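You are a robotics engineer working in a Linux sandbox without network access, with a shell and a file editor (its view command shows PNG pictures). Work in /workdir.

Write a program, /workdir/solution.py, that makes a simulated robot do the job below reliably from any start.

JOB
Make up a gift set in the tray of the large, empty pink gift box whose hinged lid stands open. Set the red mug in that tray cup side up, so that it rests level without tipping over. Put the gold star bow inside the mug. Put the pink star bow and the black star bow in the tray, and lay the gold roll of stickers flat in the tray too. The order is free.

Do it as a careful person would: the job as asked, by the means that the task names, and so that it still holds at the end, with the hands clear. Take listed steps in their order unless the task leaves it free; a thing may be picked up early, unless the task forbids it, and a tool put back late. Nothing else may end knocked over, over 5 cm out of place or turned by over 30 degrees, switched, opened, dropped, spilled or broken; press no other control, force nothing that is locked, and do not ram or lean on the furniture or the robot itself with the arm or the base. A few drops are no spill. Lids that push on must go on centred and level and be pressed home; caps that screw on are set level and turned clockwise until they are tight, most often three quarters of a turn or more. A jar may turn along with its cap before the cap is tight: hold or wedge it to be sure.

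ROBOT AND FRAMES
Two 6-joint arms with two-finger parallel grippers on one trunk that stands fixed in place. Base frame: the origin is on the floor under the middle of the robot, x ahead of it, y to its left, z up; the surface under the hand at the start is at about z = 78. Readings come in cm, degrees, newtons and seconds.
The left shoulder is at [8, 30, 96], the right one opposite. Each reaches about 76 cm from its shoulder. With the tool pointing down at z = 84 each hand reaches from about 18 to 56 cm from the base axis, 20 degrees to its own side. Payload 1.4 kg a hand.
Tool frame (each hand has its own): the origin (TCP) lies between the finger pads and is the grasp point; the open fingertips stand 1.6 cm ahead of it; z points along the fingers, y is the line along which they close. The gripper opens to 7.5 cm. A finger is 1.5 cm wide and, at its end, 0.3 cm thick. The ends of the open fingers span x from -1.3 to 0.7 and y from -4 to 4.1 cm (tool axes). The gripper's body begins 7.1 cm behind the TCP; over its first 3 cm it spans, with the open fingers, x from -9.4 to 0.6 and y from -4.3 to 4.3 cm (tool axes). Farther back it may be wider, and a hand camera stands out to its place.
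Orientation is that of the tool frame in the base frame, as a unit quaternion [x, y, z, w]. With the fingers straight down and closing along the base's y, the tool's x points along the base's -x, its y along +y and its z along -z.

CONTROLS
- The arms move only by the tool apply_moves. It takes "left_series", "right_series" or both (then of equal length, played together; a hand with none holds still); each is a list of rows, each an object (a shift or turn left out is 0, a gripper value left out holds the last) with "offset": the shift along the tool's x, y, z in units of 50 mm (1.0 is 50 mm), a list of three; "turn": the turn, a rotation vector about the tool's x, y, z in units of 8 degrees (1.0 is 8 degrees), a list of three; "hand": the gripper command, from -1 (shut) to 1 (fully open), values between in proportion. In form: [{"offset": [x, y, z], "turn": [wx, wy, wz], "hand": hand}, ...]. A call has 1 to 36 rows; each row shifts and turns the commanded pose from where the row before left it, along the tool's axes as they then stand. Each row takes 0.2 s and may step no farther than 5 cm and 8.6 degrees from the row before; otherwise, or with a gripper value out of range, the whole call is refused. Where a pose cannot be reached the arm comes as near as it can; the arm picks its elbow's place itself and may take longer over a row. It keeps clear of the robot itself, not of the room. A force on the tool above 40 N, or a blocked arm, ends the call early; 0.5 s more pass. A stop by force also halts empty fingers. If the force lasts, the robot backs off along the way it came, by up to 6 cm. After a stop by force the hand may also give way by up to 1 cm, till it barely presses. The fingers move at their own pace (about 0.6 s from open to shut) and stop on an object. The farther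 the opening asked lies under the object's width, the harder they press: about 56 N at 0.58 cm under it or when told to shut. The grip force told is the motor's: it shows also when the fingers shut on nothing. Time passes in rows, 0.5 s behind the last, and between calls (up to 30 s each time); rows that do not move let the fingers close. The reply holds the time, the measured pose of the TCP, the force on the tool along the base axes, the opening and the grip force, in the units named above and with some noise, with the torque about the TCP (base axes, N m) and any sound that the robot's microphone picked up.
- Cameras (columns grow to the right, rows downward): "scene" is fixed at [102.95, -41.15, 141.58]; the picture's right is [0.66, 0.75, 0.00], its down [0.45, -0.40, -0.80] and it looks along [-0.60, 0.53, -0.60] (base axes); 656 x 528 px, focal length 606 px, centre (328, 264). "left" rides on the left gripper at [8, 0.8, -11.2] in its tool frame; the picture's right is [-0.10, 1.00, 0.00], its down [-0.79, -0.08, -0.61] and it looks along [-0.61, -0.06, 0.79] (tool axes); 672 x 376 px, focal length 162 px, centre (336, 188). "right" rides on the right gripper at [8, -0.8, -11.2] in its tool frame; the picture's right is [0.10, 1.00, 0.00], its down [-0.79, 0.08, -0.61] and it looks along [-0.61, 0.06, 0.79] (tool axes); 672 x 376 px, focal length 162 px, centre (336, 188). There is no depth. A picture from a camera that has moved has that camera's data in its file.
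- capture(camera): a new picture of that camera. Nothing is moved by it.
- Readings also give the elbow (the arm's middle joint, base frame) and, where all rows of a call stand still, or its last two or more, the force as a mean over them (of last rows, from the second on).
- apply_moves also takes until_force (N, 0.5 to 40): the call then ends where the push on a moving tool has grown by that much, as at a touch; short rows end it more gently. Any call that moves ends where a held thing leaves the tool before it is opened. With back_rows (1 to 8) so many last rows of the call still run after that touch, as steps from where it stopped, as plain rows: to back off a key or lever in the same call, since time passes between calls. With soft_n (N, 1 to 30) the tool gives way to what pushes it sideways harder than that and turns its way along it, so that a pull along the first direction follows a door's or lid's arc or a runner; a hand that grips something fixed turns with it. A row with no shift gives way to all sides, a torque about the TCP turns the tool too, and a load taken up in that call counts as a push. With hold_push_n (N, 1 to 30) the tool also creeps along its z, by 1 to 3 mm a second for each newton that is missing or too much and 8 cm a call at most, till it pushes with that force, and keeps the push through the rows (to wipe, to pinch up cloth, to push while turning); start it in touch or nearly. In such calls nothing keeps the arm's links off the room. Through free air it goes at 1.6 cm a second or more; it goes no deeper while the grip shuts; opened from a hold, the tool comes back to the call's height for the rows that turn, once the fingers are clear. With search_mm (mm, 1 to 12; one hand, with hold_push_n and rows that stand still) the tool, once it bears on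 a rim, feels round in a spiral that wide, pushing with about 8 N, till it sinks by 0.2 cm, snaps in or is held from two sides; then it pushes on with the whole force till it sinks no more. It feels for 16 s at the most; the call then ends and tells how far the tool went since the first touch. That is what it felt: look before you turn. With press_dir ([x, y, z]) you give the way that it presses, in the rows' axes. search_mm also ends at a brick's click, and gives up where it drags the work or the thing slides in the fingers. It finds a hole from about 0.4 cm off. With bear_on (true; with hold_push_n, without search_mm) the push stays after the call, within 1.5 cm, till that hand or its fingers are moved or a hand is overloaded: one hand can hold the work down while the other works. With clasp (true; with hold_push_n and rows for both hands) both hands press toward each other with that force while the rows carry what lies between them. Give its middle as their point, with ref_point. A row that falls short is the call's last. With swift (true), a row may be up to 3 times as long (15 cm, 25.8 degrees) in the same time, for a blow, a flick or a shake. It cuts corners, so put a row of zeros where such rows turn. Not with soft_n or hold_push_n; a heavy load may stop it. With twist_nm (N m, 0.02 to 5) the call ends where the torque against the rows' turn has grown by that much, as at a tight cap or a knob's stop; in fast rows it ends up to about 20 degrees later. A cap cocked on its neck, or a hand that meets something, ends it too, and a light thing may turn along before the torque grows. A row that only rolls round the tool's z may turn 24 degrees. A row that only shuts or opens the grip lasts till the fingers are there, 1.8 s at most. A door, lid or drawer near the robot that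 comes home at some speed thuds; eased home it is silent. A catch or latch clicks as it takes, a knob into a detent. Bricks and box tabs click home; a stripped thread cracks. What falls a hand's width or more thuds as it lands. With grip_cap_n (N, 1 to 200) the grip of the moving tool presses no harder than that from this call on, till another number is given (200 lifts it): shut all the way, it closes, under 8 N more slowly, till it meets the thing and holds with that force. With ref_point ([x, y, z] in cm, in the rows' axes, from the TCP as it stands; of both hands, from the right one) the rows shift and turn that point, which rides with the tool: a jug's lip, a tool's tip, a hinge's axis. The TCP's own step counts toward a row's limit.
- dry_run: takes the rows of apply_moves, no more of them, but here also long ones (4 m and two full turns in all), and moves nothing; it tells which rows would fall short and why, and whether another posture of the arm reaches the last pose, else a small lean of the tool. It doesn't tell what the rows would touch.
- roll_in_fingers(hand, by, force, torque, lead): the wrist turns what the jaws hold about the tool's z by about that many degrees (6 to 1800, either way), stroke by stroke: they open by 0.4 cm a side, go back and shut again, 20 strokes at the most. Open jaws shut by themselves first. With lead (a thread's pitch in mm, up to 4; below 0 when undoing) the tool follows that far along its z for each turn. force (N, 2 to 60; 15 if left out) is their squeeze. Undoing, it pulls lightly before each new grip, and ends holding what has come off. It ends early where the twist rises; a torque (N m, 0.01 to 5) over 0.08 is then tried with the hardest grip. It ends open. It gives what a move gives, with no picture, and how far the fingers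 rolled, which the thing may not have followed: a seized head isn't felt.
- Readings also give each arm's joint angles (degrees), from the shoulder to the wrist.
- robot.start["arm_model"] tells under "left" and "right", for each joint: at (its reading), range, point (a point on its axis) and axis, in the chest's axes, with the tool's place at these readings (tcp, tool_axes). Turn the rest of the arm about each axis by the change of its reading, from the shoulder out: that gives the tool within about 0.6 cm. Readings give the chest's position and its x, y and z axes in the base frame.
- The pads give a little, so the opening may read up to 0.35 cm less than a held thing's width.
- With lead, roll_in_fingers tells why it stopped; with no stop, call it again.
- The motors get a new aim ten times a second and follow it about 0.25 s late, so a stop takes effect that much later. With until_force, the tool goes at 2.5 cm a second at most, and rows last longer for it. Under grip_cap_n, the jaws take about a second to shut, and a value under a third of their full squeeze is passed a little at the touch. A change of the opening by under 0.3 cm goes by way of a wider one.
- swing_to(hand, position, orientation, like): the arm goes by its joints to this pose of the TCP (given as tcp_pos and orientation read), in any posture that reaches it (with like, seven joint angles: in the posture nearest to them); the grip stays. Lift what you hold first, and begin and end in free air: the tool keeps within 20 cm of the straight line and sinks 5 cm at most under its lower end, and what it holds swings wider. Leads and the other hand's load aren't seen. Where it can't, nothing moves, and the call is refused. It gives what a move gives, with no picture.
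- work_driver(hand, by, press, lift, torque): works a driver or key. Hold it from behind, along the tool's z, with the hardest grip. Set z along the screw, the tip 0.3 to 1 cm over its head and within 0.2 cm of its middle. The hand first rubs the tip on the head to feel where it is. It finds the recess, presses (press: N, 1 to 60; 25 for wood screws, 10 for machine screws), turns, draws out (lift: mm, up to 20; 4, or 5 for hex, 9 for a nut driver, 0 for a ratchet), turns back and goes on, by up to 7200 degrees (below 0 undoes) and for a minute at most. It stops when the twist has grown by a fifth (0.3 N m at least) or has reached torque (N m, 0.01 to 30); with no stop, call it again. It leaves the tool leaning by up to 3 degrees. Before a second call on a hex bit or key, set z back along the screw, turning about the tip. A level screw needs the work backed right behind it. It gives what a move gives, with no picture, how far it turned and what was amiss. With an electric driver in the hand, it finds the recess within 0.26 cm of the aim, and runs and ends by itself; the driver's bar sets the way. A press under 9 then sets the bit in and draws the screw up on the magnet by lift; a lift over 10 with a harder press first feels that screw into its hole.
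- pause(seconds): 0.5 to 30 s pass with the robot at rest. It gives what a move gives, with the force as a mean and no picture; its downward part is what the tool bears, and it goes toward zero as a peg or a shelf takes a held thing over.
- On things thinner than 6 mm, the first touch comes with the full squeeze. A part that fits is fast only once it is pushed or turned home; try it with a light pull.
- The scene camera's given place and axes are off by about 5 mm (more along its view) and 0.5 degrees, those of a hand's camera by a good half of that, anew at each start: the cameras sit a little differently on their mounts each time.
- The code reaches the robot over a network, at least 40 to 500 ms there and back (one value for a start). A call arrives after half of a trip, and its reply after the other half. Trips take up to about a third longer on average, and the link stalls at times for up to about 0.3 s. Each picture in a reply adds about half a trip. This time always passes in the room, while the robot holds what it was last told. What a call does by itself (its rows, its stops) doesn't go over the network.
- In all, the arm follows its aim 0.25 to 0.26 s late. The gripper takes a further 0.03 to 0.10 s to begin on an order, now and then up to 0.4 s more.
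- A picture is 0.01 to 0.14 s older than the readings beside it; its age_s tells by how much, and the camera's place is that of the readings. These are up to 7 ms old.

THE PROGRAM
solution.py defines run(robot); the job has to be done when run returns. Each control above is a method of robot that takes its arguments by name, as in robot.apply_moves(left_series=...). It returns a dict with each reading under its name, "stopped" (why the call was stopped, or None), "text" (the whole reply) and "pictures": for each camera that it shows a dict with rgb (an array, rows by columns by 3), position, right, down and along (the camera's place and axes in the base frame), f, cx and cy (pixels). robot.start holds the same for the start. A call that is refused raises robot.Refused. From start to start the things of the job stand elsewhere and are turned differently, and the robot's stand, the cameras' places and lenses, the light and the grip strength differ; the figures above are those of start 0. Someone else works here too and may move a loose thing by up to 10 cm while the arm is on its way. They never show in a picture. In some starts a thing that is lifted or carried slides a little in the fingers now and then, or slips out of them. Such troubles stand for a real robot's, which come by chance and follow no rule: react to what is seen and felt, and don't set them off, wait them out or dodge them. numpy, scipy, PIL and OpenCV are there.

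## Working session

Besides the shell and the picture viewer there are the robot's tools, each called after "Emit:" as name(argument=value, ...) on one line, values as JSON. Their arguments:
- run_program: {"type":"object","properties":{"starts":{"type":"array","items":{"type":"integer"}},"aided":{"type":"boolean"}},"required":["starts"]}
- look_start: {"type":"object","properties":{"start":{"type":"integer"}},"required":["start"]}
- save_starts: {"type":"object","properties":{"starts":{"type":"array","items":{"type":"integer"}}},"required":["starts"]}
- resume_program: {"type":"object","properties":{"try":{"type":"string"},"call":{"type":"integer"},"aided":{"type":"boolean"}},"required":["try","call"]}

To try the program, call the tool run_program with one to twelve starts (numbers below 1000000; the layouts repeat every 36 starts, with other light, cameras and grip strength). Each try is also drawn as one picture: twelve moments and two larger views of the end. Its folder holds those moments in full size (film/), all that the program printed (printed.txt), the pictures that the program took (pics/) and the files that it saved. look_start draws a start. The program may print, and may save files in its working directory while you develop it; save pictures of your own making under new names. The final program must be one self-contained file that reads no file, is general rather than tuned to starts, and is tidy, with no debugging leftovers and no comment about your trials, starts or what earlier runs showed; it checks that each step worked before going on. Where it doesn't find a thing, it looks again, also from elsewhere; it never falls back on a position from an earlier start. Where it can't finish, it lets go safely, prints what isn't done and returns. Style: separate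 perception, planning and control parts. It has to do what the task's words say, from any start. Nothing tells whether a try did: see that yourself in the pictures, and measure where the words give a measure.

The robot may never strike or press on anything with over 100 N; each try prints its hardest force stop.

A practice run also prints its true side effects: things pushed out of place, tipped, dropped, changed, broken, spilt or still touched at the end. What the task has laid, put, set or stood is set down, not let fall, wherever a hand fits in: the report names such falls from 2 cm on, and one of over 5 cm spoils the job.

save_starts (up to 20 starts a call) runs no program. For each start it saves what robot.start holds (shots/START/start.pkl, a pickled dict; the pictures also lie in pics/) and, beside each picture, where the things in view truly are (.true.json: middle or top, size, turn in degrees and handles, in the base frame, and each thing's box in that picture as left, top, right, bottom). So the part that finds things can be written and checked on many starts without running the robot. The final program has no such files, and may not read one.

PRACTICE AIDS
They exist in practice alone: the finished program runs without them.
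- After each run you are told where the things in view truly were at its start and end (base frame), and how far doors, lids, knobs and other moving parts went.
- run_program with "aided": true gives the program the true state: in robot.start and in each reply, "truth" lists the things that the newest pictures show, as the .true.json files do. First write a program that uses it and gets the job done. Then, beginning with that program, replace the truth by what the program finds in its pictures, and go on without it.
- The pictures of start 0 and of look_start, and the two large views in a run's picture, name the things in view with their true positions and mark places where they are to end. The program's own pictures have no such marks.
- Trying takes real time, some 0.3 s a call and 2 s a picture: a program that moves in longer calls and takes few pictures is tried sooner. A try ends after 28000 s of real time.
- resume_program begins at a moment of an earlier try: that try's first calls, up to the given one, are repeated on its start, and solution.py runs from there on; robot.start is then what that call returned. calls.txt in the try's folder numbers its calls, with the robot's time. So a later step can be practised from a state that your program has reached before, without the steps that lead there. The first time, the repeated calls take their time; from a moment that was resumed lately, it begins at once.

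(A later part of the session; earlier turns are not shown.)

Emit:
run_program(starts=[1060,1061,1062,1063,1064,1065,1066,1067,1068,1069,1070,1071])

```text
start 1060: the program ran to its end; ended at 362 s after 205 calls; force stops 0; side effects: none; picture: runs/061_start1060/film.png
truly, at the start (base frame, cm): mug middle [59.2, 18.4, 82.7], turned 172.0 degrees; pink large magnetic gift box tray top [72.0, -9.0, 78.2], turned -92.0 degrees; star bow middle [47.7, 16.1, 78.9], turned 152.0 degrees; star bow middle [37.2, 15.5, 78.9], turned -105.0 degrees; star bow middle [29.3, 35.2, 78.9], turned -5.0 degrees; seal sticker roll middle [38.6, -22.1, 79.5], turned -91.0 degrees; cord offcut middle [41.9, -27.0, 78.2]; black rag middle [42.4, -3.0, 78.2]; ribbon spool middle [63.0, 59.0, 79.4], turned -164.0 degrees; large magnetic gift box middle [72.0, -9.0, 81.5], turned -92.0 degrees
truly, at the end (base frame, cm): mug middle [68.2, 1.3, 83.0], turned -148.0 degrees; pink large magnetic gift box tray top [72.0, -9.0, 78.2], turned -92.0 degrees; star bow middle [70.1, 2.1, 79.9], turned 176.0 degrees; star bow middle [64.5, -13.9, 79.2], turned -144.0 degrees; star bow middle [69.4, -20.2, 79.2], turned -108.0 degrees; seal sticker roll middle [69.6, -7.6, 79.8], turned -124.0 degrees; cord offcut middle [41.9, -27.0, 78.2]; ribbon spool middle [63.0, 59.0, 79.4], turned -164.0 degrees; sliding gift box middle [61.0, 75.0, 80.2], turned -180.0 degrees
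truly, parts that move: gold magnetic gift box lid turns from 0 (shut) to 125 (open) degrees: -0 at the start, -0 to -0 on the way, -0 at the end; pink sliding gift box ribbon tab turns from -150 (shut) to 150 (open) degrees: -0 at the start, -0 to -0 on the way, -0 at the end; pink large magnetic gift box lid turns from 0 (shut) to 125 (open) degrees: 125 at the start, 125 to 125 on the way, 125 at the end; pink sliding gift box drawer slides from 0 (shut) to 100 (open) mm: -0 at the start, -0 to -0 on the way, -0 at the end; gold magnetic gift box ribbon tab turns from -150 (shut) to 150 (open) degrees: 0 at the start, 0 to 0 on the way, 0 at the end; pink large magnetic gift box ribbon tab turns from -150 (shut) to 150 (open) degrees: -124.6 at the start, -124.6 to -124.6 on the way, -124.6 at the end
Setback: the black star bow is not where it was
The gift set is made up.

start 1061: the program ran to its end; ended at 350 s after 213 calls; force stops 0; side effects: none; picture: runs/061_start1061/film.png
truly, at the start (base frame, cm): mug middle [70.3, 26.0, 82.7], turned 47.0 degrees; pink large magnetic gift box tray top [77.0, -14.0, 78.2], turned -92.0 degrees; star bow middle [54.6, 25.4, 78.9], turned 136.0 degrees; star bow middle [51.1, 5.6, 78.9], turned 65.0 degrees; star bow middle [43.6, 16.7, 78.9], turned -7.0 degrees; seal sticker roll middle [47.8, -24.5, 79.5], turned 38.0 degrees; cord offcut middle [46.9, -32.0, 78.2]; black rag middle [47.4, -8.0, 78.2]; ribbon spool middle [68.0, 54.0, 79.4], turned -164.0 degrees; large magnetic gift box middle [77.0, -14.0, 81.5], turned -92.0 degrees
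truly, at the end (base frame, cm): mug middle [71.9, -3.6, 83.0], turned -14.0 degrees; pink large magnetic gift box tray top [77.0, -14.0, 78.2], turned -92.0 degrees; star bow middle [69.5, -2.9, 79.9], turned 78.0 degrees; star bow middle [74.0, -18.7, 79.2], turned 35.0 degrees; star bow middle [72.8, -25.8, 79.2], turned -76.0 degrees; seal sticker roll middle [72.8, -11.2, 79.8], turned 26.0 degrees; cord offcut middle [46.9, -32.0, 78.2]; ribbon spool middle [68.0, 54.0, 79.4], turned -164.0 degrees; sliding gift box middle [66.0, 70.0, 80.2], turned -180.0 degrees
truly, parts that move: gold magnetic gift box ribbon tab turns from -150 (shut) to 150 (open) degrees: 0 at the start, 0 to 0 on the way, 0 at the end; gold magnetic gift box lid turns from 0 (shut) to 125 (open) degrees: -0 at the start, -0 to -0 on the way, -0 at the end; pink sliding gift box ribbon tab turns from -150 (shut) to 150 (open) degrees: -0 at the start, -0 to -0 on the way, -0 at the end; pink sliding gift box drawer slides from 0 (shut) to 100 (open) mm: -0 at the start, -0 to -0 on the way, -0 at the end; pink large magnetic gift box lid turns from 0 (shut) to 125 (open) degrees: 125 at the start, 125 to 125 on the way, 125 at the end; pink large magnetic gift box ribbon tab turns from -150 (shut) to 150 (open) degrees: -124.6 at the start, -124.6 to -124.6 on the way, -124.6 at the end
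The gift set is made up.

start 1062: the program ran to its end; ended at 429 s after 226 calls; force stops 0; side effects: none; picture: runs/061_start1062/film.png
truly, at the start (base frame, cm): mug middle [53.2, 22.7, 82.7], turned 118.0 degrees; pink large magnetic gift box tray top [67.0, -14.0, 78.2], turned -92.0 degrees; star bow middle [28.0, 27.6, 78.9], turned 4.0 degrees; star bow middle [47.3, 10.4, 78.9], turned -66.0 degrees; star bow middle [27.5, 17.8, 78.9], turned -111.0 degrees; seal sticker roll middle [32.2, -25.3, 79.5], turned 107.0 degrees; cord offcut middle [36.9, -32.0, 78.2]; black rag middle [37.4, -8.0, 78.2]; ribbon spool middle [58.0, 54.0, 79.4], turned -164.0 degrees; large magnetic gift box middle [67.0, -14.0, 81.5], turned -92.0 degrees; gold magnetic gift box ribbon tab middle [75.8, 20.0, 79.3], turned to 0.0 degrees (shut -150.0, open 150.0); pink sliding gift box ribbon tab middle [78.4, 44.0, 80.3], turned to -0.0 degrees (shut -150.0, open 150.0); gold magnetic gift box lid middle [80.8, 20.0, 82.9], turned to -0.0 degrees (shut 0.0, open 125.0); sliding gift box middle [56.0, 70.0, 80.2], turned -180.0 degrees; magnetic gift box middle [82.0, 20.0, 80.5], turned -90.0 degrees
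truly, at the end (base frame, cm): mug middle [62.1, -23.6, 83.0], turned 31.0 degrees; pink large magnetic gift box tray top [67.0, -14.0, 78.2], turned -92.0 degrees; star bow middle [60.3, -25.0, 79.9], turned -52.0 degrees; star bow middle [73.6, -23.3, 79.2], turned -105.0 degrees; star bow middle [62.4, -16.4, 79.2], turned -161.0 degrees; seal sticker roll middle [61.6, -6.5, 79.8], turned 141.0 degrees; cord offcut middle [36.9, -32.0, 78.2]; ribbon spool middle [58.0, 54.0, 79.4], turned -164.0 degrees; sliding gift box middle [56.0, 70.0, 80.2], turned -180.0 degrees; smoothing block middle [56.0, 87.0, 79.1], turned -100.0 degrees
truly, parts that move: gold magnetic gift box ribbon tab turns from -150 (shut) to 150 (open) degrees: 0 at the start, 0 to 0 on the way, 0 at the end; pink sliding gift box ribbon tab turns from -150 (shut) to 150 (open) degrees: -0 at the start, -0 to -0 on the way, -0 at the end; gold magnetic gift box lid turns from 0 (shut) to 125 (open) degrees: -0 at the start, -0 to -0 on the way, -0 at the end; pink sliding gift box drawer slides from 0 (shut) to 100 (open) mm: -0 at the start, -0 to -0 on the way, -0 at the end; pink large magnetic gift box lid turns from 0 (shut) to 125 (open) degrees: 125 at the start, 125 to 125 on the way, 125 at the end; pink large magnetic gift box ribbon tab turns from -150 (shut) to 150 (open) degrees: -124.6 at the start, -124.6 to -124.6 on the way, -124.6 at the end; pink magnetic gift box ribbon tab turns from -150 (shut) to 150 (open) degrees: 0 at the start, 0 to 0 on the way, 0 at the end
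The gift set is made up.

start 1063: the program ran to its end; ended at 282 s after 169 calls; force stops 0; side effects: none; picture: runs/061_start1063/film.png
truly, at the start (base frame, cm): mug middle [58.5, -25.2, 82.7], turned -121.0 degrees; pink large magnetic gift box tray top [51.6, -57.3, 78.2], turned -137.0 degrees; star bow middle [63.8, -12.2, 78.9], turned -61.0 degrees; star bow middle [40.9, -19.2, 78.9], turned -29.0 degrees; star bow middle [50.2, 1.3, 78.9], turned -12.0 degrees; seal sticker roll middle [27.6, -45.7, 79.5], turned -179.0 degrees; black rag middle [34.9, -32.1, 78.2]; cord offcut middle [17.6, -48.7, 78.2]; large magnetic gift box middle [51.6, -57.3, 81.5], turned -137.0 degrees; gold magnetic gift box ribbon tab middle [81.8, -39.4, 79.3], turned to 0.0 degrees (shut -150.0, open 150.0)
truly, at the end (base frame, cm): mug middle [53.5, -46.7, 83.0], turned -146.0 degrees; pink large magnetic gift box tray top [51.6, -57.3, 78.2], turned -137.0 degrees; star bow middle [55.1, -45.5, 79.9], turned -78.0 degrees; star bow middle [40.8, -59.3, 79.2], turned -87.0 degrees; star bow middle [45.7, -64.7, 79.2], turned -89.0 degrees; seal sticker roll middle [50.0, -55.8, 79.8], turned -150.0 degrees; cord offcut middle [17.6, -48.7, 78.2]; large magnetic gift box middle [51.6, -57.3, 81.5], turned -137.0 degrees; black rag middle [34.9, -32.1, 78.2]; pink large magnetic gift box lid middle [65.8, -72.5, 96.8], turned to 125.0 degrees (shut 0.0, open 125.0); pink large magnetic gift box ribbon tab middle [68.2, -75.0, 106.4], turned to -124.6 degrees (shut -150.0, open 150.0)
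truly, parts that move: gold magnetic gift box ribbon tab turns from -150 (shut) to 150 (open) degrees: 0 at the start, 0 to 0 on the way, 0 at the end; pink large magnetic gift box lid turns from 0 (shut) to 125 (open) degrees: 125 at the start, 125 to 125 on the way, 125 at the end; pink large magnetic gift box ribbon tab turns from -150 (shut) to 150 (open) degrees: -124.6 at the start, -124.6 to -124.6 on the way, -124.6 at the end; gold magnetic gift box lid turns from 0 (shut) to 125 (open) degrees: -0 at the start, -0 to -0 on the way, -0 at the end; pink sliding gift box ribbon tab turns from -150 (shut) to 150 (open) degrees: -0 at the start, -0 to -0 on the way, -0 at the end
The gift set is made up.

start 1064: the program ran to its end; ended at 233 s after 163 calls; force stops 0; side effects: none; picture: runs/061_start1064/film.png
truly, at the start (base frame, cm): mug middle [64.0, -16.0, 82.7], turned 118.0 degrees; pink large magnetic gift box tray top [72.0, -49.0, 78.2], turned -92.0 degrees; star bow middle [55.1, -0.2, 78.9], turned 69.0 degrees; star bow middle [49.7, -20.9, 78.9], turned -115.0 degrees; star bow middle [33.8, -24.0, 78.9], turned 75.0 degrees; seal sticker roll middle [39.0, -56.3, 79.5], turned -86.0 degrees; black rag middle [42.4, -43.0, 78.2]; sliding gift box middle [61.0, 35.0, 80.2], turned -180.0 degrees; ribbon spool middle [63.0, 19.0, 79.4], turned -164.0 degrees; smoothing block middle [61.0, 52.0, 79.1], turned -100.0 degrees; pink magnetic gift box ribbon tab middle [73.3, 33.0, 79.6], turned to 0.0 degrees (shut -150.0, open 150.0); large magnetic gift box middle [72.0, -49.0, 81.5], turned -92.0 degrees; cord offcut middle [41.9, -67.0, 78.2]; pink magnetic gift box lid middle [79.6, 33.0, 83.9], turned to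 -0.0 degrees (shut 0.0, open 125.0); magnetic gift box middle [81.0, 33.0, 81.0], turned -90.0 degrees; gold magnetic gift box ribbon tab middle [80.8, -15.0, 79.3], turned to 0.0 degrees (shut -150.0, open 150.0)
truly, at the end (base frame, cm): mug middle [64.2, -58.5, 83.0], turned 128.0 degrees; pink large magnetic gift box tray top [72.0, -49.0, 78.2], turned -92.0 degrees; star bow middle [65.7, -59.4, 79.9], turned 67.0 degrees; star bow middle [64.4, -43.5, 79.2], turned -139.0 degrees; star bow middle [69.9, -38.1, 79.2], turned 80.0 degrees; seal sticker roll middle [68.4, -49.9, 79.8], turned -28.0 degrees; cord offcut middle [41.9, -67.0, 78.2]; black rag middle [42.4, -43.0, 78.2]; smoothing block middle [61.0, 52.0, 79.1], turned -100.0 degrees; sliding gift box middle [61.0, 35.0, 80.2], turned -180.0 degrees; large magnetic gift box middle [72.0, -49.0, 81.5], turned -92.0 degrees
truly, parts that move: pink magnetic gift box ribbon tab turns from -150 (shut) to 150 (open) degrees: 0 at the start, 0 to 0 on the way, 0 at the end; pink magnetic gift box lid turns from 0 (shut) to 125 (open) degrees: -0 at the start, -0 to -0 on the way, -0 at the end; gold magnetic gift box ribbon tab turns from -150 (shut) to 150 (open) degrees: 0 at the start, 0 to 0 on the way, 0 at the end; pink sliding gift box ribbon tab turns from -150 (shut) to 150 (open) degrees: -0 at the start, -0 to -0 on the way, -0 at the end; gold magnetic gift box lid turns from 0 (shut) to 125 (open) degrees: -0 at the start, -0 to -0 on the way, -0 at the end; pink sliding gift box drawer slides from 0 (shut) to 100 (open) mm: -0 at the start, -0 to -0 on the way, -0 at the end; pink large magnetic gift box lid turns from 0 (shut) to 125 (open) degrees: 125 at the start, 125 to 125 on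 the way, 125 at the end; pink large magnetic gift box ribbon tab turns from -150 (shut) to 150 (open) degrees: -124.6 at the start, -124.6 to -124.6 on the way, -124.6 at the end
The gift set is made up.

start 1065: the program ran to its end; ended at 369 s after 212 calls; force stops 0; side effects: star bow was let fall 3 cm into its place; picture: runs/061_start1065/film.png
truly, at the start (base frame, cm): mug middle [65.6, 19.9, 82.7], turned -158.0 degrees; pink large magnetic gift box tray top [77.0, -14.0, 78.2], turned -92.0 degrees; star bow middle [49.4, 38.6, 78.9], turned 42.0 degrees; star bow middle [54.1, 10.6, 78.9], turned -24.0 degrees; star bow middle [34.8, 11.6, 78.9], turned -61.0 degrees; seal sticker roll middle [45.1, -23.3, 79.5], turned -67.0 degrees; cord offcut middle [46.9, -32.0, 78.2]; black rag middle [47.4, -8.0, 78.2]; ribbon spool middle [68.0, 54.0, 79.4], turned -164.0 degrees; large magnetic gift box middle [77.0, -14.0, 81.5], turned -92.0 degrees
truly, at the end (base frame, cm): mug middle [70.1, -5.6, 83.0], turned 76.0 degrees; pink large magnetic gift box tray top [77.0, -14.0, 78.2], turned -92.0 degrees; star bow middle [72.4, -20.8, 79.2], turned -57.0 degrees; star bow middle [70.7, -26.3, 79.2], turned -134.0 degrees; seal sticker roll middle [74.3, -13.7, 79.8], turned -84.0 degrees; cord offcut middle [46.9, -32.0, 78.2]
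truly, parts that move: pink magnetic gift box ribbon tab turns from -150 (shut) to 150 (open) degrees: 0 at the start, 0 to 0 on the way, 0 at the end; gold magnetic gift box ribbon tab turns from -150 (shut) to 150 (open) degrees: 0 at the start, 0 to 0 on the way, 0 at the end; pink sliding gift box ribbon tab turns from -150 (shut) to 150 (open) degrees: -0 at the start, -0 to -0 on the way, -0 at the end; gold magnetic gift box lid turns from 0 (shut) to 125 (open) degrees: -0 at the start, -0 to -0 on the way, -0 at the end; pink sliding gift box drawer slides from 0 (shut) to 100 (open) mm: -0 at the start, -0 to -0 on the way, -0 at the end; pink large magnetic gift box lid turns from 0 (shut) to 125 (open) degrees: 125 at the start, 125 to 125 on the way, 125 at the end; pink large magnetic gift box ribbon tab turns from -150 (shut) to 150 (open) degrees: -124.6 at the start, -124.6 to -124.6 on the way, -124.6 at the end
The gift set is made up.

start 1066: the program ran to its end; ended at 311 s after 203 calls; force stops 0; side effects: none; picture: runs/061_start1066/film.png
truly, at the start (base frame, cm): mug middle [57.0, 18.9, 82.7], turned 34.0 degrees; pink large magnetic gift box tray top [72.0, -14.0, 78.2], turned -92.0 degrees; star bow middle [47.3, 29.3, 78.9], turned 180.0 degrees; star bow middle [30.5, 13.6, 78.9], turned -154.0 degrees; star bow middle [38.1, 27.4, 78.9], turned 98.0 degrees; seal sticker roll middle [31.5, -23.1, 79.5], turned -48.0 degrees; cord offcut middle [41.9, -32.0, 78.2]; black rag middle [42.4, -8.0, 78.2]; ribbon spool middle [63.0, 54.0, 79.4], turned -164.0 degrees; large magnetic gift box middle [72.0, -14.0, 81.5], turned -92.0 degrees; gold magnetic gift box ribbon tab middle [80.8, 20.0, 79.3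], turned to 0.0 degrees (shut -150.0, open 150.0)
truly, at the end (base frame, cm): mug middle [67.6, -2.3, 83.0], turned 27.0 degrees; pink large magnetic gift box tray top [72.0, -14.0, 78.2], turned -92.0 degrees; star bow middle [69.2, -20.7, 79.2], turned 155.0 degrees; star bow middle [64.9, -26.0, 79.2], turned -9.0 degrees; seal sticker roll middle [67.9, -12.7, 79.8], turned -85.0 degrees; cord offcut middle [41.9, -32.0, 78.2]; ribbon spool middle [63.0, 54.0, 79.4], turned -164.0 degrees; sliding gift box middle [61.0, 70.0, 80.2], turned -180.0 degrees
truly, parts that move: gold magnetic gift box ribbon tab turns from -150 (shut) to 150 (open) degrees: 0 at the start, 0 to 0 on the way, 0 at the end; pink sliding gift box ribbon tab turns from -150 (shut) to 150 (open) degrees: -0 at the start, -0 to -0 on the way, -0 at the end; gold magnetic gift box lid turns from 0 (shut) to 125 (open) degrees: -0 at the start, -0 to -0 on the way, -0 at the end; pink sliding gift box drawer slides from 0 (shut) to 100 (open) mm: -0 at the start, -0 to -0 on the way, -0 at the end; pink large magnetic gift box lid turns from 0 (shut) to 125 (open) degrees: 125 at the start, 125 to 125 on the way, 125 at the end; pink large magnetic gift box ribbon tab turns from -150 (shut) to 150 (open) degrees: -124.6 at the start, -125.1 to -124.6 on the way, -125.1 at the end
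The gift set is made up.

start 1067: the program ran to its end; ended at 300 s after 208 calls; force stops 0; side effects: none; picture: runs/061_start1067/film.png
truly, at the start (base frame, cm): mug middle [63.2, 19.7, 82.7], turned -159.0 degrees; pink large magnetic gift box tray top [67.0, -9.0, 78.2], turned -92.0 degrees; star bow middle [38.1, 42.5, 78.9], turned 169.0 degrees; star bow middle [35.5, 14.8, 78.9], turned -116.0 degrees; star bow middle [38.9, 33.9, 78.9], turned 23.0 degrees; seal sticker roll middle [26.9, -21.3, 79.5], turned 98.0 degrees; cord offcut middle [36.9, -27.0, 78.2]; black rag middle [37.4, -3.0, 78.2]; ribbon spool middle [58.0, 59.0, 79.4], turned -164.0 degrees; large magnetic gift box middle [67.0, -9.0, 81.5], turned -92.0 degrees; gold magnetic gift box ribbon tab middle [75.8, 25.0, 79.3], turned to 0.0 degrees (shut -150.0, open 150.0); gold magnetic gift box lid middle [80.8, 25.0, 82.9], turned to -0.0 degrees (shut 0.0, open 125.0); magnetic gift box middle [82.0, 25.0, 80.5], turned -90.0 degrees; pink sliding gift box ribbon tab middle [78.4, 49.0, 80.3], turned to -0.0 degrees (shut -150.0, open 150.0)
truly, at the end (base frame, cm): mug middle [62.8, 1.5, 83.0], turned -162.0 degrees; pink large magnetic gift box tray top [67.0, -9.0, 78.2], turned -92.0 degrees; star bow middle [64.8, 2.0, 79.9], turned 150.0 degrees; star bow middle [73.2, -18.3, 79.2], turned -162.0 degrees; star bow middle [61.1, -18.0, 79.2], turned -76.0 degrees; seal sticker roll middle [61.5, -8.6, 79.8], turned 38.0 degrees; ribbon spool middle [58.0, 59.0, 79.4], turned -164.0 degrees; cord offcut middle [36.9, -27.0, 78.2]
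truly, parts that move: gold magnetic gift box ribbon tab turns from -150 (shut) to 150 (open) degrees: 0 at the start, 0 to 0 on the way, 0 at the end; gold magnetic gift box lid turns from 0 (shut) to 125 (open) degrees: -0 at the start, -0 to -0 on the way, -0 at the end; pink sliding gift box ribbon tab turns from -150 (shut) to 150 (open) degrees: -0 at the start, -0 to -0 on the way, -0 at the end; pink magnetic gift box ribbon tab turns from -150 (shut) to 150 (open) degrees: 0 at the start, 0 to 0 on the way, 0 at the end; pink sliding gift box drawer slides from 0 (shut) to 100 (open) mm: -0 at the start, -0 to -0 on the way, -0 at the end; pink large magnetic gift box lid turns from 0 (shut) to 125 (open) degrees: 125 at the start, 125 to 125 on the way, 125 at the end; pink large magnetic gift box ribbon tab turns from -150 (shut) to 150 (open) degrees: -124.6 at the start, -124.6 to -124.6 on the way, -124.6 at the end; pink magnetic gift box lid turns from 0 (shut) to 125 (open) degrees: -0 at the start, -0 to -0 on the way, -0 at the end
The gift set is made up.

start 1068: the program ran to its end; ended at 306 s after 180 calls; force stops 0; side effects: none; picture: runs/061_start1068/film.png
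truly, at the start (base frame, cm): mug middle [56.2, 31.0, 82.7], turned 99.0 degrees; pink large magnetic gift box tray top [72.0, -9.0, 78.2], turned -92.0 degrees; star bow middle [50.2, 43.7, 78.9], turned -98.0 degrees; star bow middle [42.3, 23.2, 78.9], turned -14.0 degrees; star bow middle [34.5, 16.1, 78.9], turned 15.0 degrees; seal sticker roll middle [54.1, -20.0, 79.5], turned 6.0 degrees; cord offcut middle [41.9, -27.0, 78.2]; black rag middle [42.4, -3.0, 78.2]; sliding gift box middle [61.0, 75.0, 80.2], turned -180.0 degrees; large magnetic gift box middle [72.0, -9.0, 81.5], turned -92.0 degrees
truly, at the end (base frame, cm): mug middle [67.4, 2.5, 83.0], turned 18.0 degrees; pink large magnetic gift box tray top [72.0, -9.0, 78.2], turned -92.0 degrees; star bow middle [65.6, 1.6, 79.9], turned 172.0 degrees; star bow middle [70.2, -6.7, 79.2], turned -67.0 degrees; star bow middle [66.2, -12.3, 79.2], turned -26.0 degrees; seal sticker roll middle [69.0, -18.8, 79.8], turned 4.0 degrees; cord offcut middle [41.9, -27.0, 78.2]
truly, parts that move: pink sliding gift box ribbon tab turns from -150 (shut) to 150 (open) degrees: -0 at the start, -0 to -0 on the way, -0 at the end; gold magnetic gift box ribbon tab turns from -150 (shut) to 150 (open) degrees: 0 at the start, 0 to 0 on the way, 0 at the end; gold magnetic gift box lid turns from 0 (shut) to 125 (open) degrees: -0 at the start, -0 to -0 on the way, -0 at the end; pink magnetic gift box lid turns from 0 (shut) to 125 (open) degrees: -0 at the start, -0 to -0 on the way, -0 at the end; pink sliding gift box drawer slides from 0 (shut) to 100 (open) mm: -0 at the start, -0 to -0 on the way, -0 at the end; pink large magnetic gift box lid turns from 0 (shut) to 125 (open) degrees: 125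 at the start, 125 to 125 on the way, 125 at the end; pink large magnetic gift box ribbon tab turns from -150 (shut) to 150 (open) degrees: -124.6 at the start, -124.8 to -124.6 on the way, -124.8 at the end
The gift set is made up.

start 1069: the program ran to its end; ended at 323 s after 218 calls; force stops 0; side effects: none; picture: runs/061_start1069/film.png
truly, at the start (base frame, cm): mug middle [57.6, 18.4, 82.7], turned 2.0 degrees; pink large magnetic gift box tray top [67.0, -14.0, 78.2], turned -92.0 degrees; star bow middle [32.4, 34.1, 78.9], turned 40.0 degrees; star bow middle [32.1, 11.8, 78.9], turned -4.0 degrees; star bow middle [23.0, 27.9, 79.0], turned 32.0 degrees; seal sticker roll middle [35.5, -24.1, 79.5], turned -53.0 degrees; cord offcut middle [36.9, -32.0, 78.2]; black rag middle [37.4, -8.0, 78.2]; ribbon spool middle [58.0, 54.0, 79.4], turned -164.0 degrees; large magnetic gift box middle [67.0, -14.0, 81.5], turned -92.0 degrees; gold magnetic gift box ribbon tab middle [75.8, 20.0, 79.3], turned to 0.0 degrees (shut -150.0, open 150.0); pink sliding gift box ribbon tab middle [78.4, 44.0, 80.3], turned to -0.0 degrees (shut -150.0, open 150.0); gold magnetic gift box lid middle [80.8, 20.0, 82.9], turned to -0.0 degrees (shut 0.0, open 125.0); sliding gift box middle [56.0, 70.0, 80.2], turned -180.0 degrees; magnetic gift box middle [82.0, 20.0, 80.5], turned -90.0 degrees
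truly, at the end (base frame, cm): mug middle [69.7, -15.8, 83.0], turned -28.0 degrees; star bow middle [67.9, -15.3, 79.9], turned -10.0 degrees; star bow middle [59.3, -13.0, 79.2], turned -44.0 degrees; star bow middle [63.7, -5.6, 79.2], turned -5.0 degrees; seal sticker roll middle [60.9, -22.3, 79.8], turned -56.0 degrees; cord offcut middle [36.9, -32.0, 78.2]; ribbon spool middle [58.0, 54.0, 79.4], turned -164.0 degrees; sliding gift box middle [56.0, 70.0, 80.2], turned -180.0 degrees; smoothing block middle [56.0, 87.0, 79.1], turned -100.0 degrees
truly, parts that move: gold magnetic gift box ribbon tab turns from -150 (shut) to 150 (open) degrees: 0 at the start, 0 to 0 on the way, 0 at the end; pink sliding gift box ribbon tab turns from -150 (shut) to 150 (open) degrees: -0 at the start, -0 to -0 on the way, -0 at the end; gold magnetic gift box lid turns from 0 (shut) to 125 (open) degrees: -0 at the start, -0 to -0 on the way, -0 at the end; pink sliding gift box drawer slides from 0 (shut) to 100 (open) mm: -0 at the start, -0 to -0 on the way, -0 at the end; pink large magnetic gift box lid turns from 0 (shut) to 125 (open) degrees: 125 at the start, 125 to 125 on the way, 125 at the end; pink magnetic gift box lid turns from 0 (shut) to 125 (open) degrees: -0 at the start, -0 to -0 on the way, -0 at the end; pink magnetic gift box ribbon tab turns from -150 (shut) to 150 (open) degrees: 0 at the start, 0 to 0 on the way, 0 at the end; pink large magnetic gift box ribbon tab turns from -150 (shut) to 150 (open) degrees: -124.6 at the start, -124.6 to -124.6 on the way, -124.6 at the end
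Setback: the black star bow needs another grasp
The gift set is made up.

start 1070: the program ran to its end; ended at 324 s after 210 calls; force stops 0; side effects: none; picture: runs/061_start1070/film.png
truly, at the start (base frame, cm): mug middle [70.1, 29.9, 82.7], turned 13.0 degrees; pink large magnetic gift box tray top [72.0, -9.0, 78.2], turned -92.0 degrees; star bow middle [58.4, 31.6, 78.9], turned -25.0 degrees; star bow middle [35.6, 13.3, 78.9], turned 148.0 degrees; star bow middle [45.9, 32.4, 78.9], turned -9.0 degrees; seal sticker roll middle [46.9, -19.6, 79.5], turned 88.0 degrees; cord offcut middle [41.9, -27.0, 78.2]; black rag middle [42.4, -3.0, 78.2]; ribbon spool middle [63.0, 59.0, 79.4], turned -164.0 degrees; large magnetic gift box middle [72.0, -9.0, 81.5], turned -92.0 degrees; gold magnetic gift box ribbon tab middle [80.8, 25.0, 79.3], turned to 0.0 degrees (shut -150.0, open 150.0)
truly, at the end (base frame, cm): mug middle [68.4, 2.0, 83.0], turned 9.0 degrees; pink large magnetic gift box tray top [72.0, -9.0, 78.2], turned -92.0 degrees; star bow middle [64.9, -13.8, 79.2], turned 87.0 degrees; star bow middle [68.1, -19.5, 79.2], turned -70.0 degrees; seal sticker roll middle [67.7, -7.5, 79.8], turned 114.0 degrees; cord offcut middle [41.9, -27.0, 78.2]; ribbon spool middle [63.0, 59.0, 79.4], turned -164.0 degrees; sliding gift box middle [61.0, 75.0, 80.2], turned -180.0 degrees
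truly, parts that move: gold magnetic gift box ribbon tab turns from -150 (shut) to 150 (open) degrees: 0 at the start, 0 to 0 on the way, 0 at the end; gold magnetic gift box lid turns from 0 (shut) to 125 (open) degrees: -0 at the start, -0 to -0 on the way, -0 at the end; pink sliding gift box ribbon tab turns from -150 (shut) to 150 (open) degrees: -0 at the start, -0 to -0 on the way, -0 at the end; pink sliding gift box drawer slides from 0 (shut) to 100 (open) mm: -0 at the start, -0 to -0 on the way, -0 at the end; pink large magnetic gift box lid turns from 0 (shut) to 125 (open) degrees: 125 at the start, 125 to 125 on the way, 125 at the end; pink large magnetic gift box ribbon tab turns from -150 (shut) to 150 (open) degrees: -124.6 at the start, -124.6 to -124.6 on the way, -124.6 at the end; pink magnetic gift box ribbon tab turns from -150 (shut) to 150 (open) degrees: 0 at the start, 0 to 0 on the way, 0 at the end
The gift set is made up.

start 1071: the program ran to its end; ended at 328 s after 218 calls; force stops 0; side effects: none; picture: runs/061_start1071/film.png
truly, at the start (base frame, cm): mug middle [63.1, 16.8, 82.7], turned -9.0 degrees; pink large magnetic gift box tray top [72.0, -9.0, 78.2], turned -92.0 degrees; star bow middle [42.7, 32.9, 78.9], turned -54.0 degrees; star bow middle [50.2, 9.8, 78.9], turned 168.0 degrees; star bow middle [31.7, 31.6, 78.9], turned 38.0 degrees; seal sticker roll middle [47.4, -22.0, 79.5], turned -180.0 degrees; cord offcut middle [41.9, -27.0, 78.2]; black rag middle [42.4, -3.0, 78.2]; ribbon spool middle [63.0, 59.0, 79.4], turned -164.0 degrees; large magnetic gift box middle [72.0, -9.0, 81.5], turned -92.0 degrees; gold magnetic gift box ribbon tab middle [80.8, 25.0, 79.3], turned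 to 0.0 degrees (shut -150.0, open 150.0)
truly, at the end (base frame, cm): mug middle [67.5, 0.8, 83.0], turned -20.0 degrees; pink large magnetic gift box tray top [72.1, -9.3, 78.2], turned -91.0 degrees; star bow middle [65.4, 1.0, 79.9], turned -64.0 degrees; star bow middle [65.0, -15.5, 79.2], turned 121.0 degrees; star bow middle [70.1, -20.2, 79.2], turned -35.0 degrees; seal sticker roll middle [67.9, -8.1, 79.8], turned 165.0 degrees; cord offcut middle [41.9, -27.0, 78.2]; ribbon spool middle [63.0, 59.0, 79.4], turned -164.0 degrees
truly, parts that move: gold magnetic gift box ribbon tab turns from -150 (shut) to 150 (open) degrees: 0 at the start, 0 to 0 on the way, 0 at the end; gold magnetic gift box lid turns from 0 (shut) to 125 (open) degrees: -0 at the start, -0 to -0 on the way, -0 at the end; pink large magnetic gift box lid turns from 0 (shut) to 125 (open) degrees: 125 at the start, 125 to 125 on the way, 125 at the end; pink sliding gift box ribbon tab turns from -150 (shut) to 150 (open) degrees: -0 at the start, -0 to -0 on the way, -0 at the end; pink sliding gift box drawer slides from 0 (shut) to 100 (open) mm: -0 at the start, -0 to -0 on the way, -0 at the end; pink large magnetic gift box ribbon tab turns from -150 (shut) to 150 (open) degrees: -124.6 at the start, -124.7 to -124.6 on the way, -124.6 at the end
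Setback: the left arm was stopped: stopped in row 8 (left hand): the held thing left the tool; the commanded pose is now the measured one
Setback: the red mug slipped out
The gift set is made up.
```

```bash
cd /workdir && cat inmug.py | head -60; cat axes.py; python3 inmug.py 061 $(python3 axes.py 1065,65.6,19.9,-158,70.1,-5.6,76 1066,57.0,18.9,34,67.6,-2.3,27 1070,70.1,29.9,13,68.4,2.0,9); ls runs/061_start1065 runs/061_start1065/pics | head -120
```

```text
# usage: inmug.py run start:sx,sy:ex,ey ...   crops of the hand pictures that look most steeply into the mug
import sys,glob,json,numpy as np,cv2
run=sys.argv[1]; rows=[]
for a in sys.argv[2:]:
    s,*places=a.split(':'); tiles=[]
    fs=sorted(glob.glob(f'runs/{run}_start{s}/pics/*_left.json')+glob.glob(f'runs/{run}_start{s}/pics/*_right.json'))
    for k,pl in enumerate(places):
        p=np.array([*map(float,pl.split(',')),84.]); c=[]
        for i,f in enumerate(fs):
            if k==0 and i<6 or k==1 and i<len(fs)-5: continue
            j=json.load(open(f)); d=p-np.array(j['position']); l=np.array([j['right'],j['down'],j['along']])@d
            if l[2]<3: continue
            u=np.array([j['cx'],j['cy']])+j['f']*l[:2]/l[2]
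            if not(0<u[0]<672 and 0<u[1]<376): continue
            c.append((np.hypot(*d[:2])/-d[2],f,u,j['f']*9/l[2]))
        for _,f,u,r in (sorted(c,key=lambda x:x[0])+[(0,None,0,0)]*3)[:3]:
            if f is None: tiles.append(np.zeros((200,200,3),np.uint8)); continue
            im=cv2.imread(f[:-4]+'png'); r=int(r)
            t=cv2.resize(cv2.getRectSubPix(im,(2*r,2*r),tuple(map(float,u))),(200,200),interpolation=cv2.INTER_CUBIC)
            t=(255*(t/255.)**0.65).astype(np.uint8)
            cv2.putText(t,f"{s} {f.split('/')[-1][:5]}",(2,14),0,0.5,(0,255,0),1); tiles.append(t)
    rows.append(np.hstack(tiles))
cv2.imwrite('v/inmug.png',np.vstack(rows))
import sys, numpy as np
out=[]
for a in sys.argv[1:]:
    s,*v=a.split(','); v=np.array(v,float).reshape(2,3)
    p=v[:,:2]-1.9*np.c_[np.cos(np.radians(v[:,2])),np.sin(np.radians(v[:,2]))]
    out.append(f"{s}:{p[0,0]:.1f},{p[0,1]:.1f}:{p[1,0]:.1f},{p[1,1]:.1f}")
print(*out)
runs/061_start1065:
calls.txt
film
film.png
pics
printed.txt
solution.py

runs/061_start1065/pics:
000_left.json
000_left.png
000_right.json
000_right.png
000_scene.json
000_scene.png
006_right.json
006_right.png
014_left.json
014_left.png
016_left.json
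016_left.png
030_left.json
030_left.png
032_left.json
032_left.png
043_left.json
043_left.png
044_scene.json
044_scene.png
048_left.json
048_left.png
058_right.json
058_right.png
060_right.json
060_right.png
077_right.json
077_right.png
088_right.json
088_right.png
089_scene.json
089_scene.png
094_right.json
094_right.png
096_right.json
096_right.png
102_right.json
102_right.png
118_right.json
118_right.png
129_right.json
129_right.png
130_scene.json
130_scene.png
135_right.json
135_right.png
137_right.json
137_right.png
151_right.json
151_right.png
160_right.json
160_right.png
161_scene.json
161_scene.png
168_left.json
168_left.png
170_left.json
170_left.png
183_left.json
183_left.png
186_left.json
186_left.png
197_left.json
197_left.png
198_scene.json
198_scene.png
204_right.json
204_right.png
207_right.json
207_right.png
217_right.json
217_right.png
222_right.json
222_right.png
237_right.json
237_right.png
238_scene.json
238_scene.png
242_right.json
242_right.png
247_scene.json
247_scene.png
```

View /workdir/runs/061_start1065/film.png

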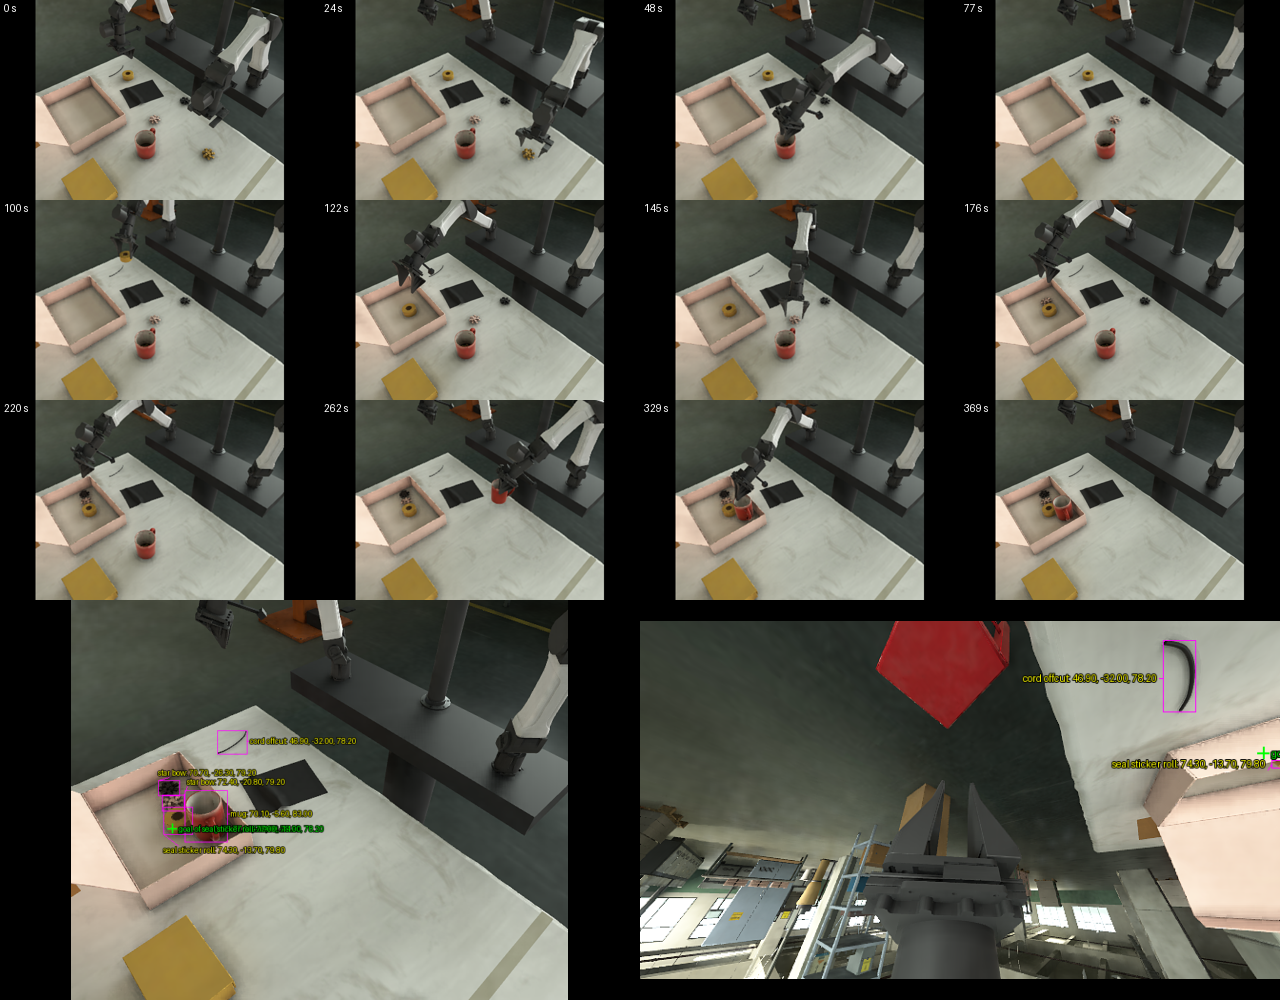

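View /workdir/v/inmug.png

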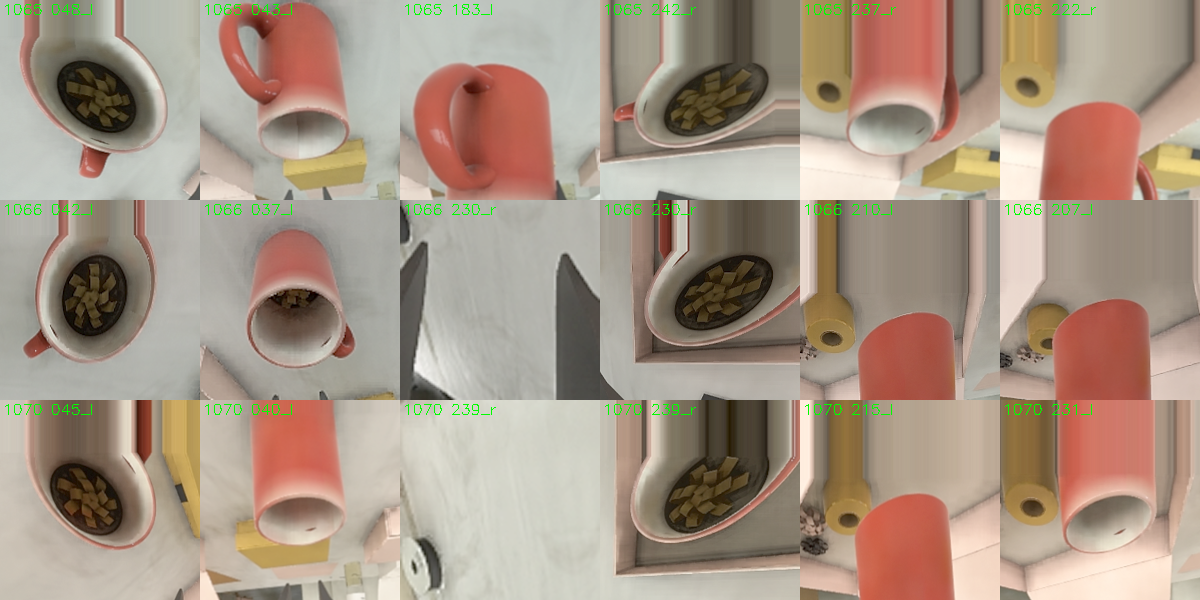

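```bash
cd /workdir && ls src; grep -n "def " src/*.py | sed -n 1,220p | awk -F: '{print $1":"$2":"$3}' | grep -v "^src/0" | tail -120; head -c 1500 runs/061_start1065/calls.txt
```

```text
dev.py
p0_head.py
p1_geom.py
p2a_perception.py
p2b_things.py
p2c_world.py
p3_planning.py
p4_control.py
p5_job.py
src/p2b_things.py:279:def glaze_match(view, middles, axes)
src/p2b_things.py:294:def fit_glaze(view, grounds, lean, height_doubt)
src/p2c_world.py:13:def hand_range(view)
src/p2c_world.py:21:    def __init__(self)
src/p2c_world.py:41:    def slabs(self)
src/p2c_world.py:44:    def in_tray(self, points, margin=0.0)
src/p2c_world.py:47:    def on_ground(self, points)
src/p2c_world.py:50:    def surely_table(self, points)
src/p2c_world.py:57:    def is_done(self, name)
src/p2c_world.py:65:    def undone(self)
src/p2c_world.py:68:    def missing(self)
src/p2c_world.py:71:    def take(self, name)
src/p2c_world.py:83:    def put(self, name, pose, goal)
src/p2c_world.py:95:    def lose(self, name, place)
src/p2c_world.py:104:    def expect_miss(self, name, axes)
src/p2c_world.py:108:    def missed_axes(self, name)
src/p2c_world.py:111:    def drop_phantoms(self, most_misses)
src/p2c_world.py:118:    def drop_look_alikes(self)
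src/p2c_world.py:124:    def reconsider_decoys(self)
src/p2c_world.py:129:    def handle_bearings(self)
src/p2c_world.py:134:    def clutter_at(self, points, clutter=None)
src/p2c_world.py:138:    def locate_box(self, view)
src/p2c_world.py:155:    def observe(self, view, from_hand)
src/p2c_world.py:182:    def _track_fallen(self, view, from_hand)
src/p2c_world.py:207:    def _check_mug(self, view, pose)
src/p2c_world.py:215:    def _candidates(self, view, name, from_hand)
src/p2c_world.py:228:    def _track(self, view, name, from_hand)
src/p2c_world.py:261:    def _doubt(self, view, name, from_hand)
src/p2c_world.py:280:    def _refine(self, view, name, foot, close)
src/p2c_world.py:291:    def _note(self, name, foot, close, slack)
src/p2c_world.py:308:    def _cover(view, name, pose)
src/p2c_world.py:321:    def _map_clutter(self, view, from_hand)
src/p3_planning.py:43:    def spheres(self)
src/p3_planning.py:63:def room(world, points, ignore=())
src/p3_planning.py:79:    def near(low, high)
src/p3_planning.py:93:def clearance(world, poses, spheres, ignore=())
src/p3_planning.py:101:def gap_cost(gap)
src/p3_planning.py:105:def reach_cost(calibration, poses)
src/p3_planning.py:114:def rim_sides(name)
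src/p3_planning.py:118:def rim_depths()
src/p3_planning.py:130:def tip_height(name, axes)
src/p3_planning.py:138:def grasp_pose(name, foot, axes, rim)
src/p3_planning.py:145:def first_grip(name, side, tool, pose, rim)
src/p3_planning.py:152:def setting_pose(world, grip, foot, axes)
src/p3_planning.py:160:def levelled(axes, grip)
src/p3_planning.py:166:def hover(name, pose)
src/p3_planning.py:171:def above(world, calibration, name, poses, feet)
src/p3_planning.py:185:def rate_poses(world, calibration, name, feet, opening, ignore)
src/p3_planning.py:214:def grasp_cost(world, calibration, name, pose)
src/p3_planning.py:219:def option_axes(side, foot, yaw, tilt)
src/p3_planning.py:224:def slanted(name, held)
src/p3_planning.py:230:def only(shape, *index)
src/p3_planning.py:244:    def __init__(self, world, calibration, name, spots, goal=None)
src/p3_planning.py:269:    def turn_of(self, degrees)
src/p3_planning.py:272:    def to_hand(self, standing)
src/p3_planning.py:278:    def from_hand(self, held)
src/p3_planning.py:283:    def hand_spheres(self, spot)
src/p3_planning.py:293:def goal_spots(world, name, goal)
src/p3_planning.py:317:    def __init__(self, world, calibrations, name, stop_cost)
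src/p3_planning.py:340:    def _arrive(places, held)
src/p3_planning.py:343:    def hand_spheres(self)
src/p3_planning.py:346:    def first_move(self, choice)
src/p3_planning.py:365:def share_tray(routes)
src/p3_planning.py:385:def hemmed_in(world, calibrations, name)
src/p3_planning.py:393:def plan_move(world, calibrations)
src/p3_planning.py:407:def plan_landing(world, calibration, grip, tool, goal, wish)
src/p3_planning.py:455:def swung_up(mug, twist, draw, shares)
src/p3_planning.py:462:def brought_round(mug, twist, draw, shares)
src/p3_planning.py:470:def before_pinch(mug, hold, at_rim)
src/p3_planning.py:476:def pinch_cost(world, calibration, poses, at_rim)
src/p3_planning.py:481:def approach_cost(world, calibration, holds, at_rim)
src/p3_planning.py:486:def plan_righting(world, calibration)
src/p3_planning.py:503:def wide_pinches()
src/p3_planning.py:515:def plan_bringing(world, calibration, calibrations)
src/p3_planning.py:547:def plan_rescue(world, calibrations)
src/p3_planning.py:557:def within_reach(side, poses)
src/p3_planning.py:565:def round_shoulder(calibration, start, goal, shares)
src/p3_planning.py:575:def by_joints(calibration, start, goal, shares)
src/p3_planning.py:583:def plan_travel(world, calibration, start, goal, spheres)
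src/p3_planning.py:615:def plan_journey(world, calibration, start, goal, spheres)
src/p3_planning.py:625:def outward(side, swing)
src/p3_planning.py:630:def raised_pose(side, swing, radius, yaw, tilt)
src/p3_planning.py:635:def plan_viewpoint(world, calibration, point, most_slant)
src/p4_control.py:22:    def __init__(self, robot, side)
src/p4_control.py:34:    def pose(self)
src/p4_control.py:37:    def holds(self, name)
src/p4_control.py:41:    def view(self, picture=None)
src/p4_control.py:53:    def follow(self, path, pace)
src/p4_control.py:65:    def go(self, target, pace=LADEN_PACE, slack=0.0)
src/p4_control.py:70:    def settle(self, target, tolerance=0.15)
src/p4_control.py:78:    def lower(self, target)
src/p4_control.py:89:    def rest_mug(self)
src/p4_control.py:94:    def open(self, width, force=200.0)
src/p4_control.py:98:    def shut(self, force)
src/p4_control.py:107:    def _nudge(self, shift, drop=0.0)
src/p4_control.py:116:    def _steps(self, first, last, pace)
src/p4_control.py:123:    def _split(self, first, last, pace)
src/p4_control.py:133:    def _command_for(self, aim)
src/p4_control.py:141:    def _anchor(self)
src/p4_control.py:151:    def _run(self, aims, pace)
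src/p4_control.py:162:    def _call(self, rows, **options)
src/p4_control.py:177:    def _take(self, reply)
src/p5_job.py:19:    def __init__(self, robot)
src/p5_job.py:26:    def run(self)
src/p5_job.py:42:    def report(self)
src/p5_job.py:48:    def step(self)
src/p5_job.py:78:    def attempt(action, *arguments)
src/p5_job.py:89:    def look_from_afar(self, picture=None)
src/p5_job.py:97:    def look(self, arm, picture=None)
src/p5_job.py:115:    def find_bearings(self, arm)
src/p5_job.py:124:    def visit(self, arm, pose)
src/p5_job.py:130:    def clear_view(self, swing)
src/p5_job.py:135:    def search(self)
src/p5_job.py:151:    def look_at(self, point, most_slant)
src/p5_job.py:158:    def look_into_mug(self)
src/p5_job.py:162:    def inspect(self)
src/p5_job.py:173:    def travel(self, arm, goal)
src/p5_job.py:183:    def park(self, arm, swing=PARKING_SWINGS[0])
src/p5_job.py:188:    def make_way(self, arm)
src/p5_job.py:193:    def pick(self, arm, move)
1 3.9 s apply_moves
2 5.0 s swing_to
3 7.2 s apply_moves
4 8.2 s swing_to
5 8.6 s capture
6 12.4 s apply_moves
7 13.5 s swing_to
8 14.6 s apply_moves
9 17.0 s apply_moves
10 18.0 s swing_to
11 18.4 s capture
12 20.6 s apply_moves
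13 20.9 s capture
14 22.4 s apply_moves
15 23.5 s apply_moves
16 24.6 s apply_moves
17 25.6 s apply_moves
18 27.7 s apply_moves
19 28.8 s apply_moves
20 30.3 s apply_moves
21 32.1 s apply_moves
22 36.3 s apply_moves
23 37.4 s swing_to
24 37.8 s capture
25 39.3 s apply_moves
26 39.7 s capture
27 41.2 s apply_moves
28 42.3 s apply_moves
29 43.4 s apply_moves
30 44.5 s apply_moves
31 46.1 s apply_moves
32 48.4 s apply_moves
33 49.9 s apply_moves
34 51.2 s apply_moves
35 51.5 s capture
36 52.4 s capture
37 59.5 s apply_moves
38 60.6 s swing_to
39 61.0 s capture
40 71.2 s apply_moves
41 76.5 s apply_moves
42 77.6 s swing_to
43 78.7 s apply_moves
44 82.8 s apply_moves
45 83.9 s swing_to
46 84.3 s capture
47 86.4 s apply_moves
48 86.8 s capture
49 88.3 s apply_moves
50 89.4 s apply_moves
51 90.5 s apply_moves
52 91.6 s apply_moves
53 92.7 s apply_moves
54 93.7 s apply_moves
55 95.4 s apply_moves
56 96.5 s apply_moves
57 98.2 s apply_moves
58 100.0 s apply_moves
59 104.7 s apply_moves
60 105.8 s swing_to
61 106.2 s capture
62 110.0 s apply_moves
63 111.2 s apply_moves
64 112.3 s apply_moves
65 113.4 s apply_moves
66 114.5 s apply_moves
67 115.7 s apply_moves
68 117.4 s apply_moves
69 120.7 s apply_moves
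70 121.1 s capture
71 121.9 s capture
72 124.6 s apply_
```

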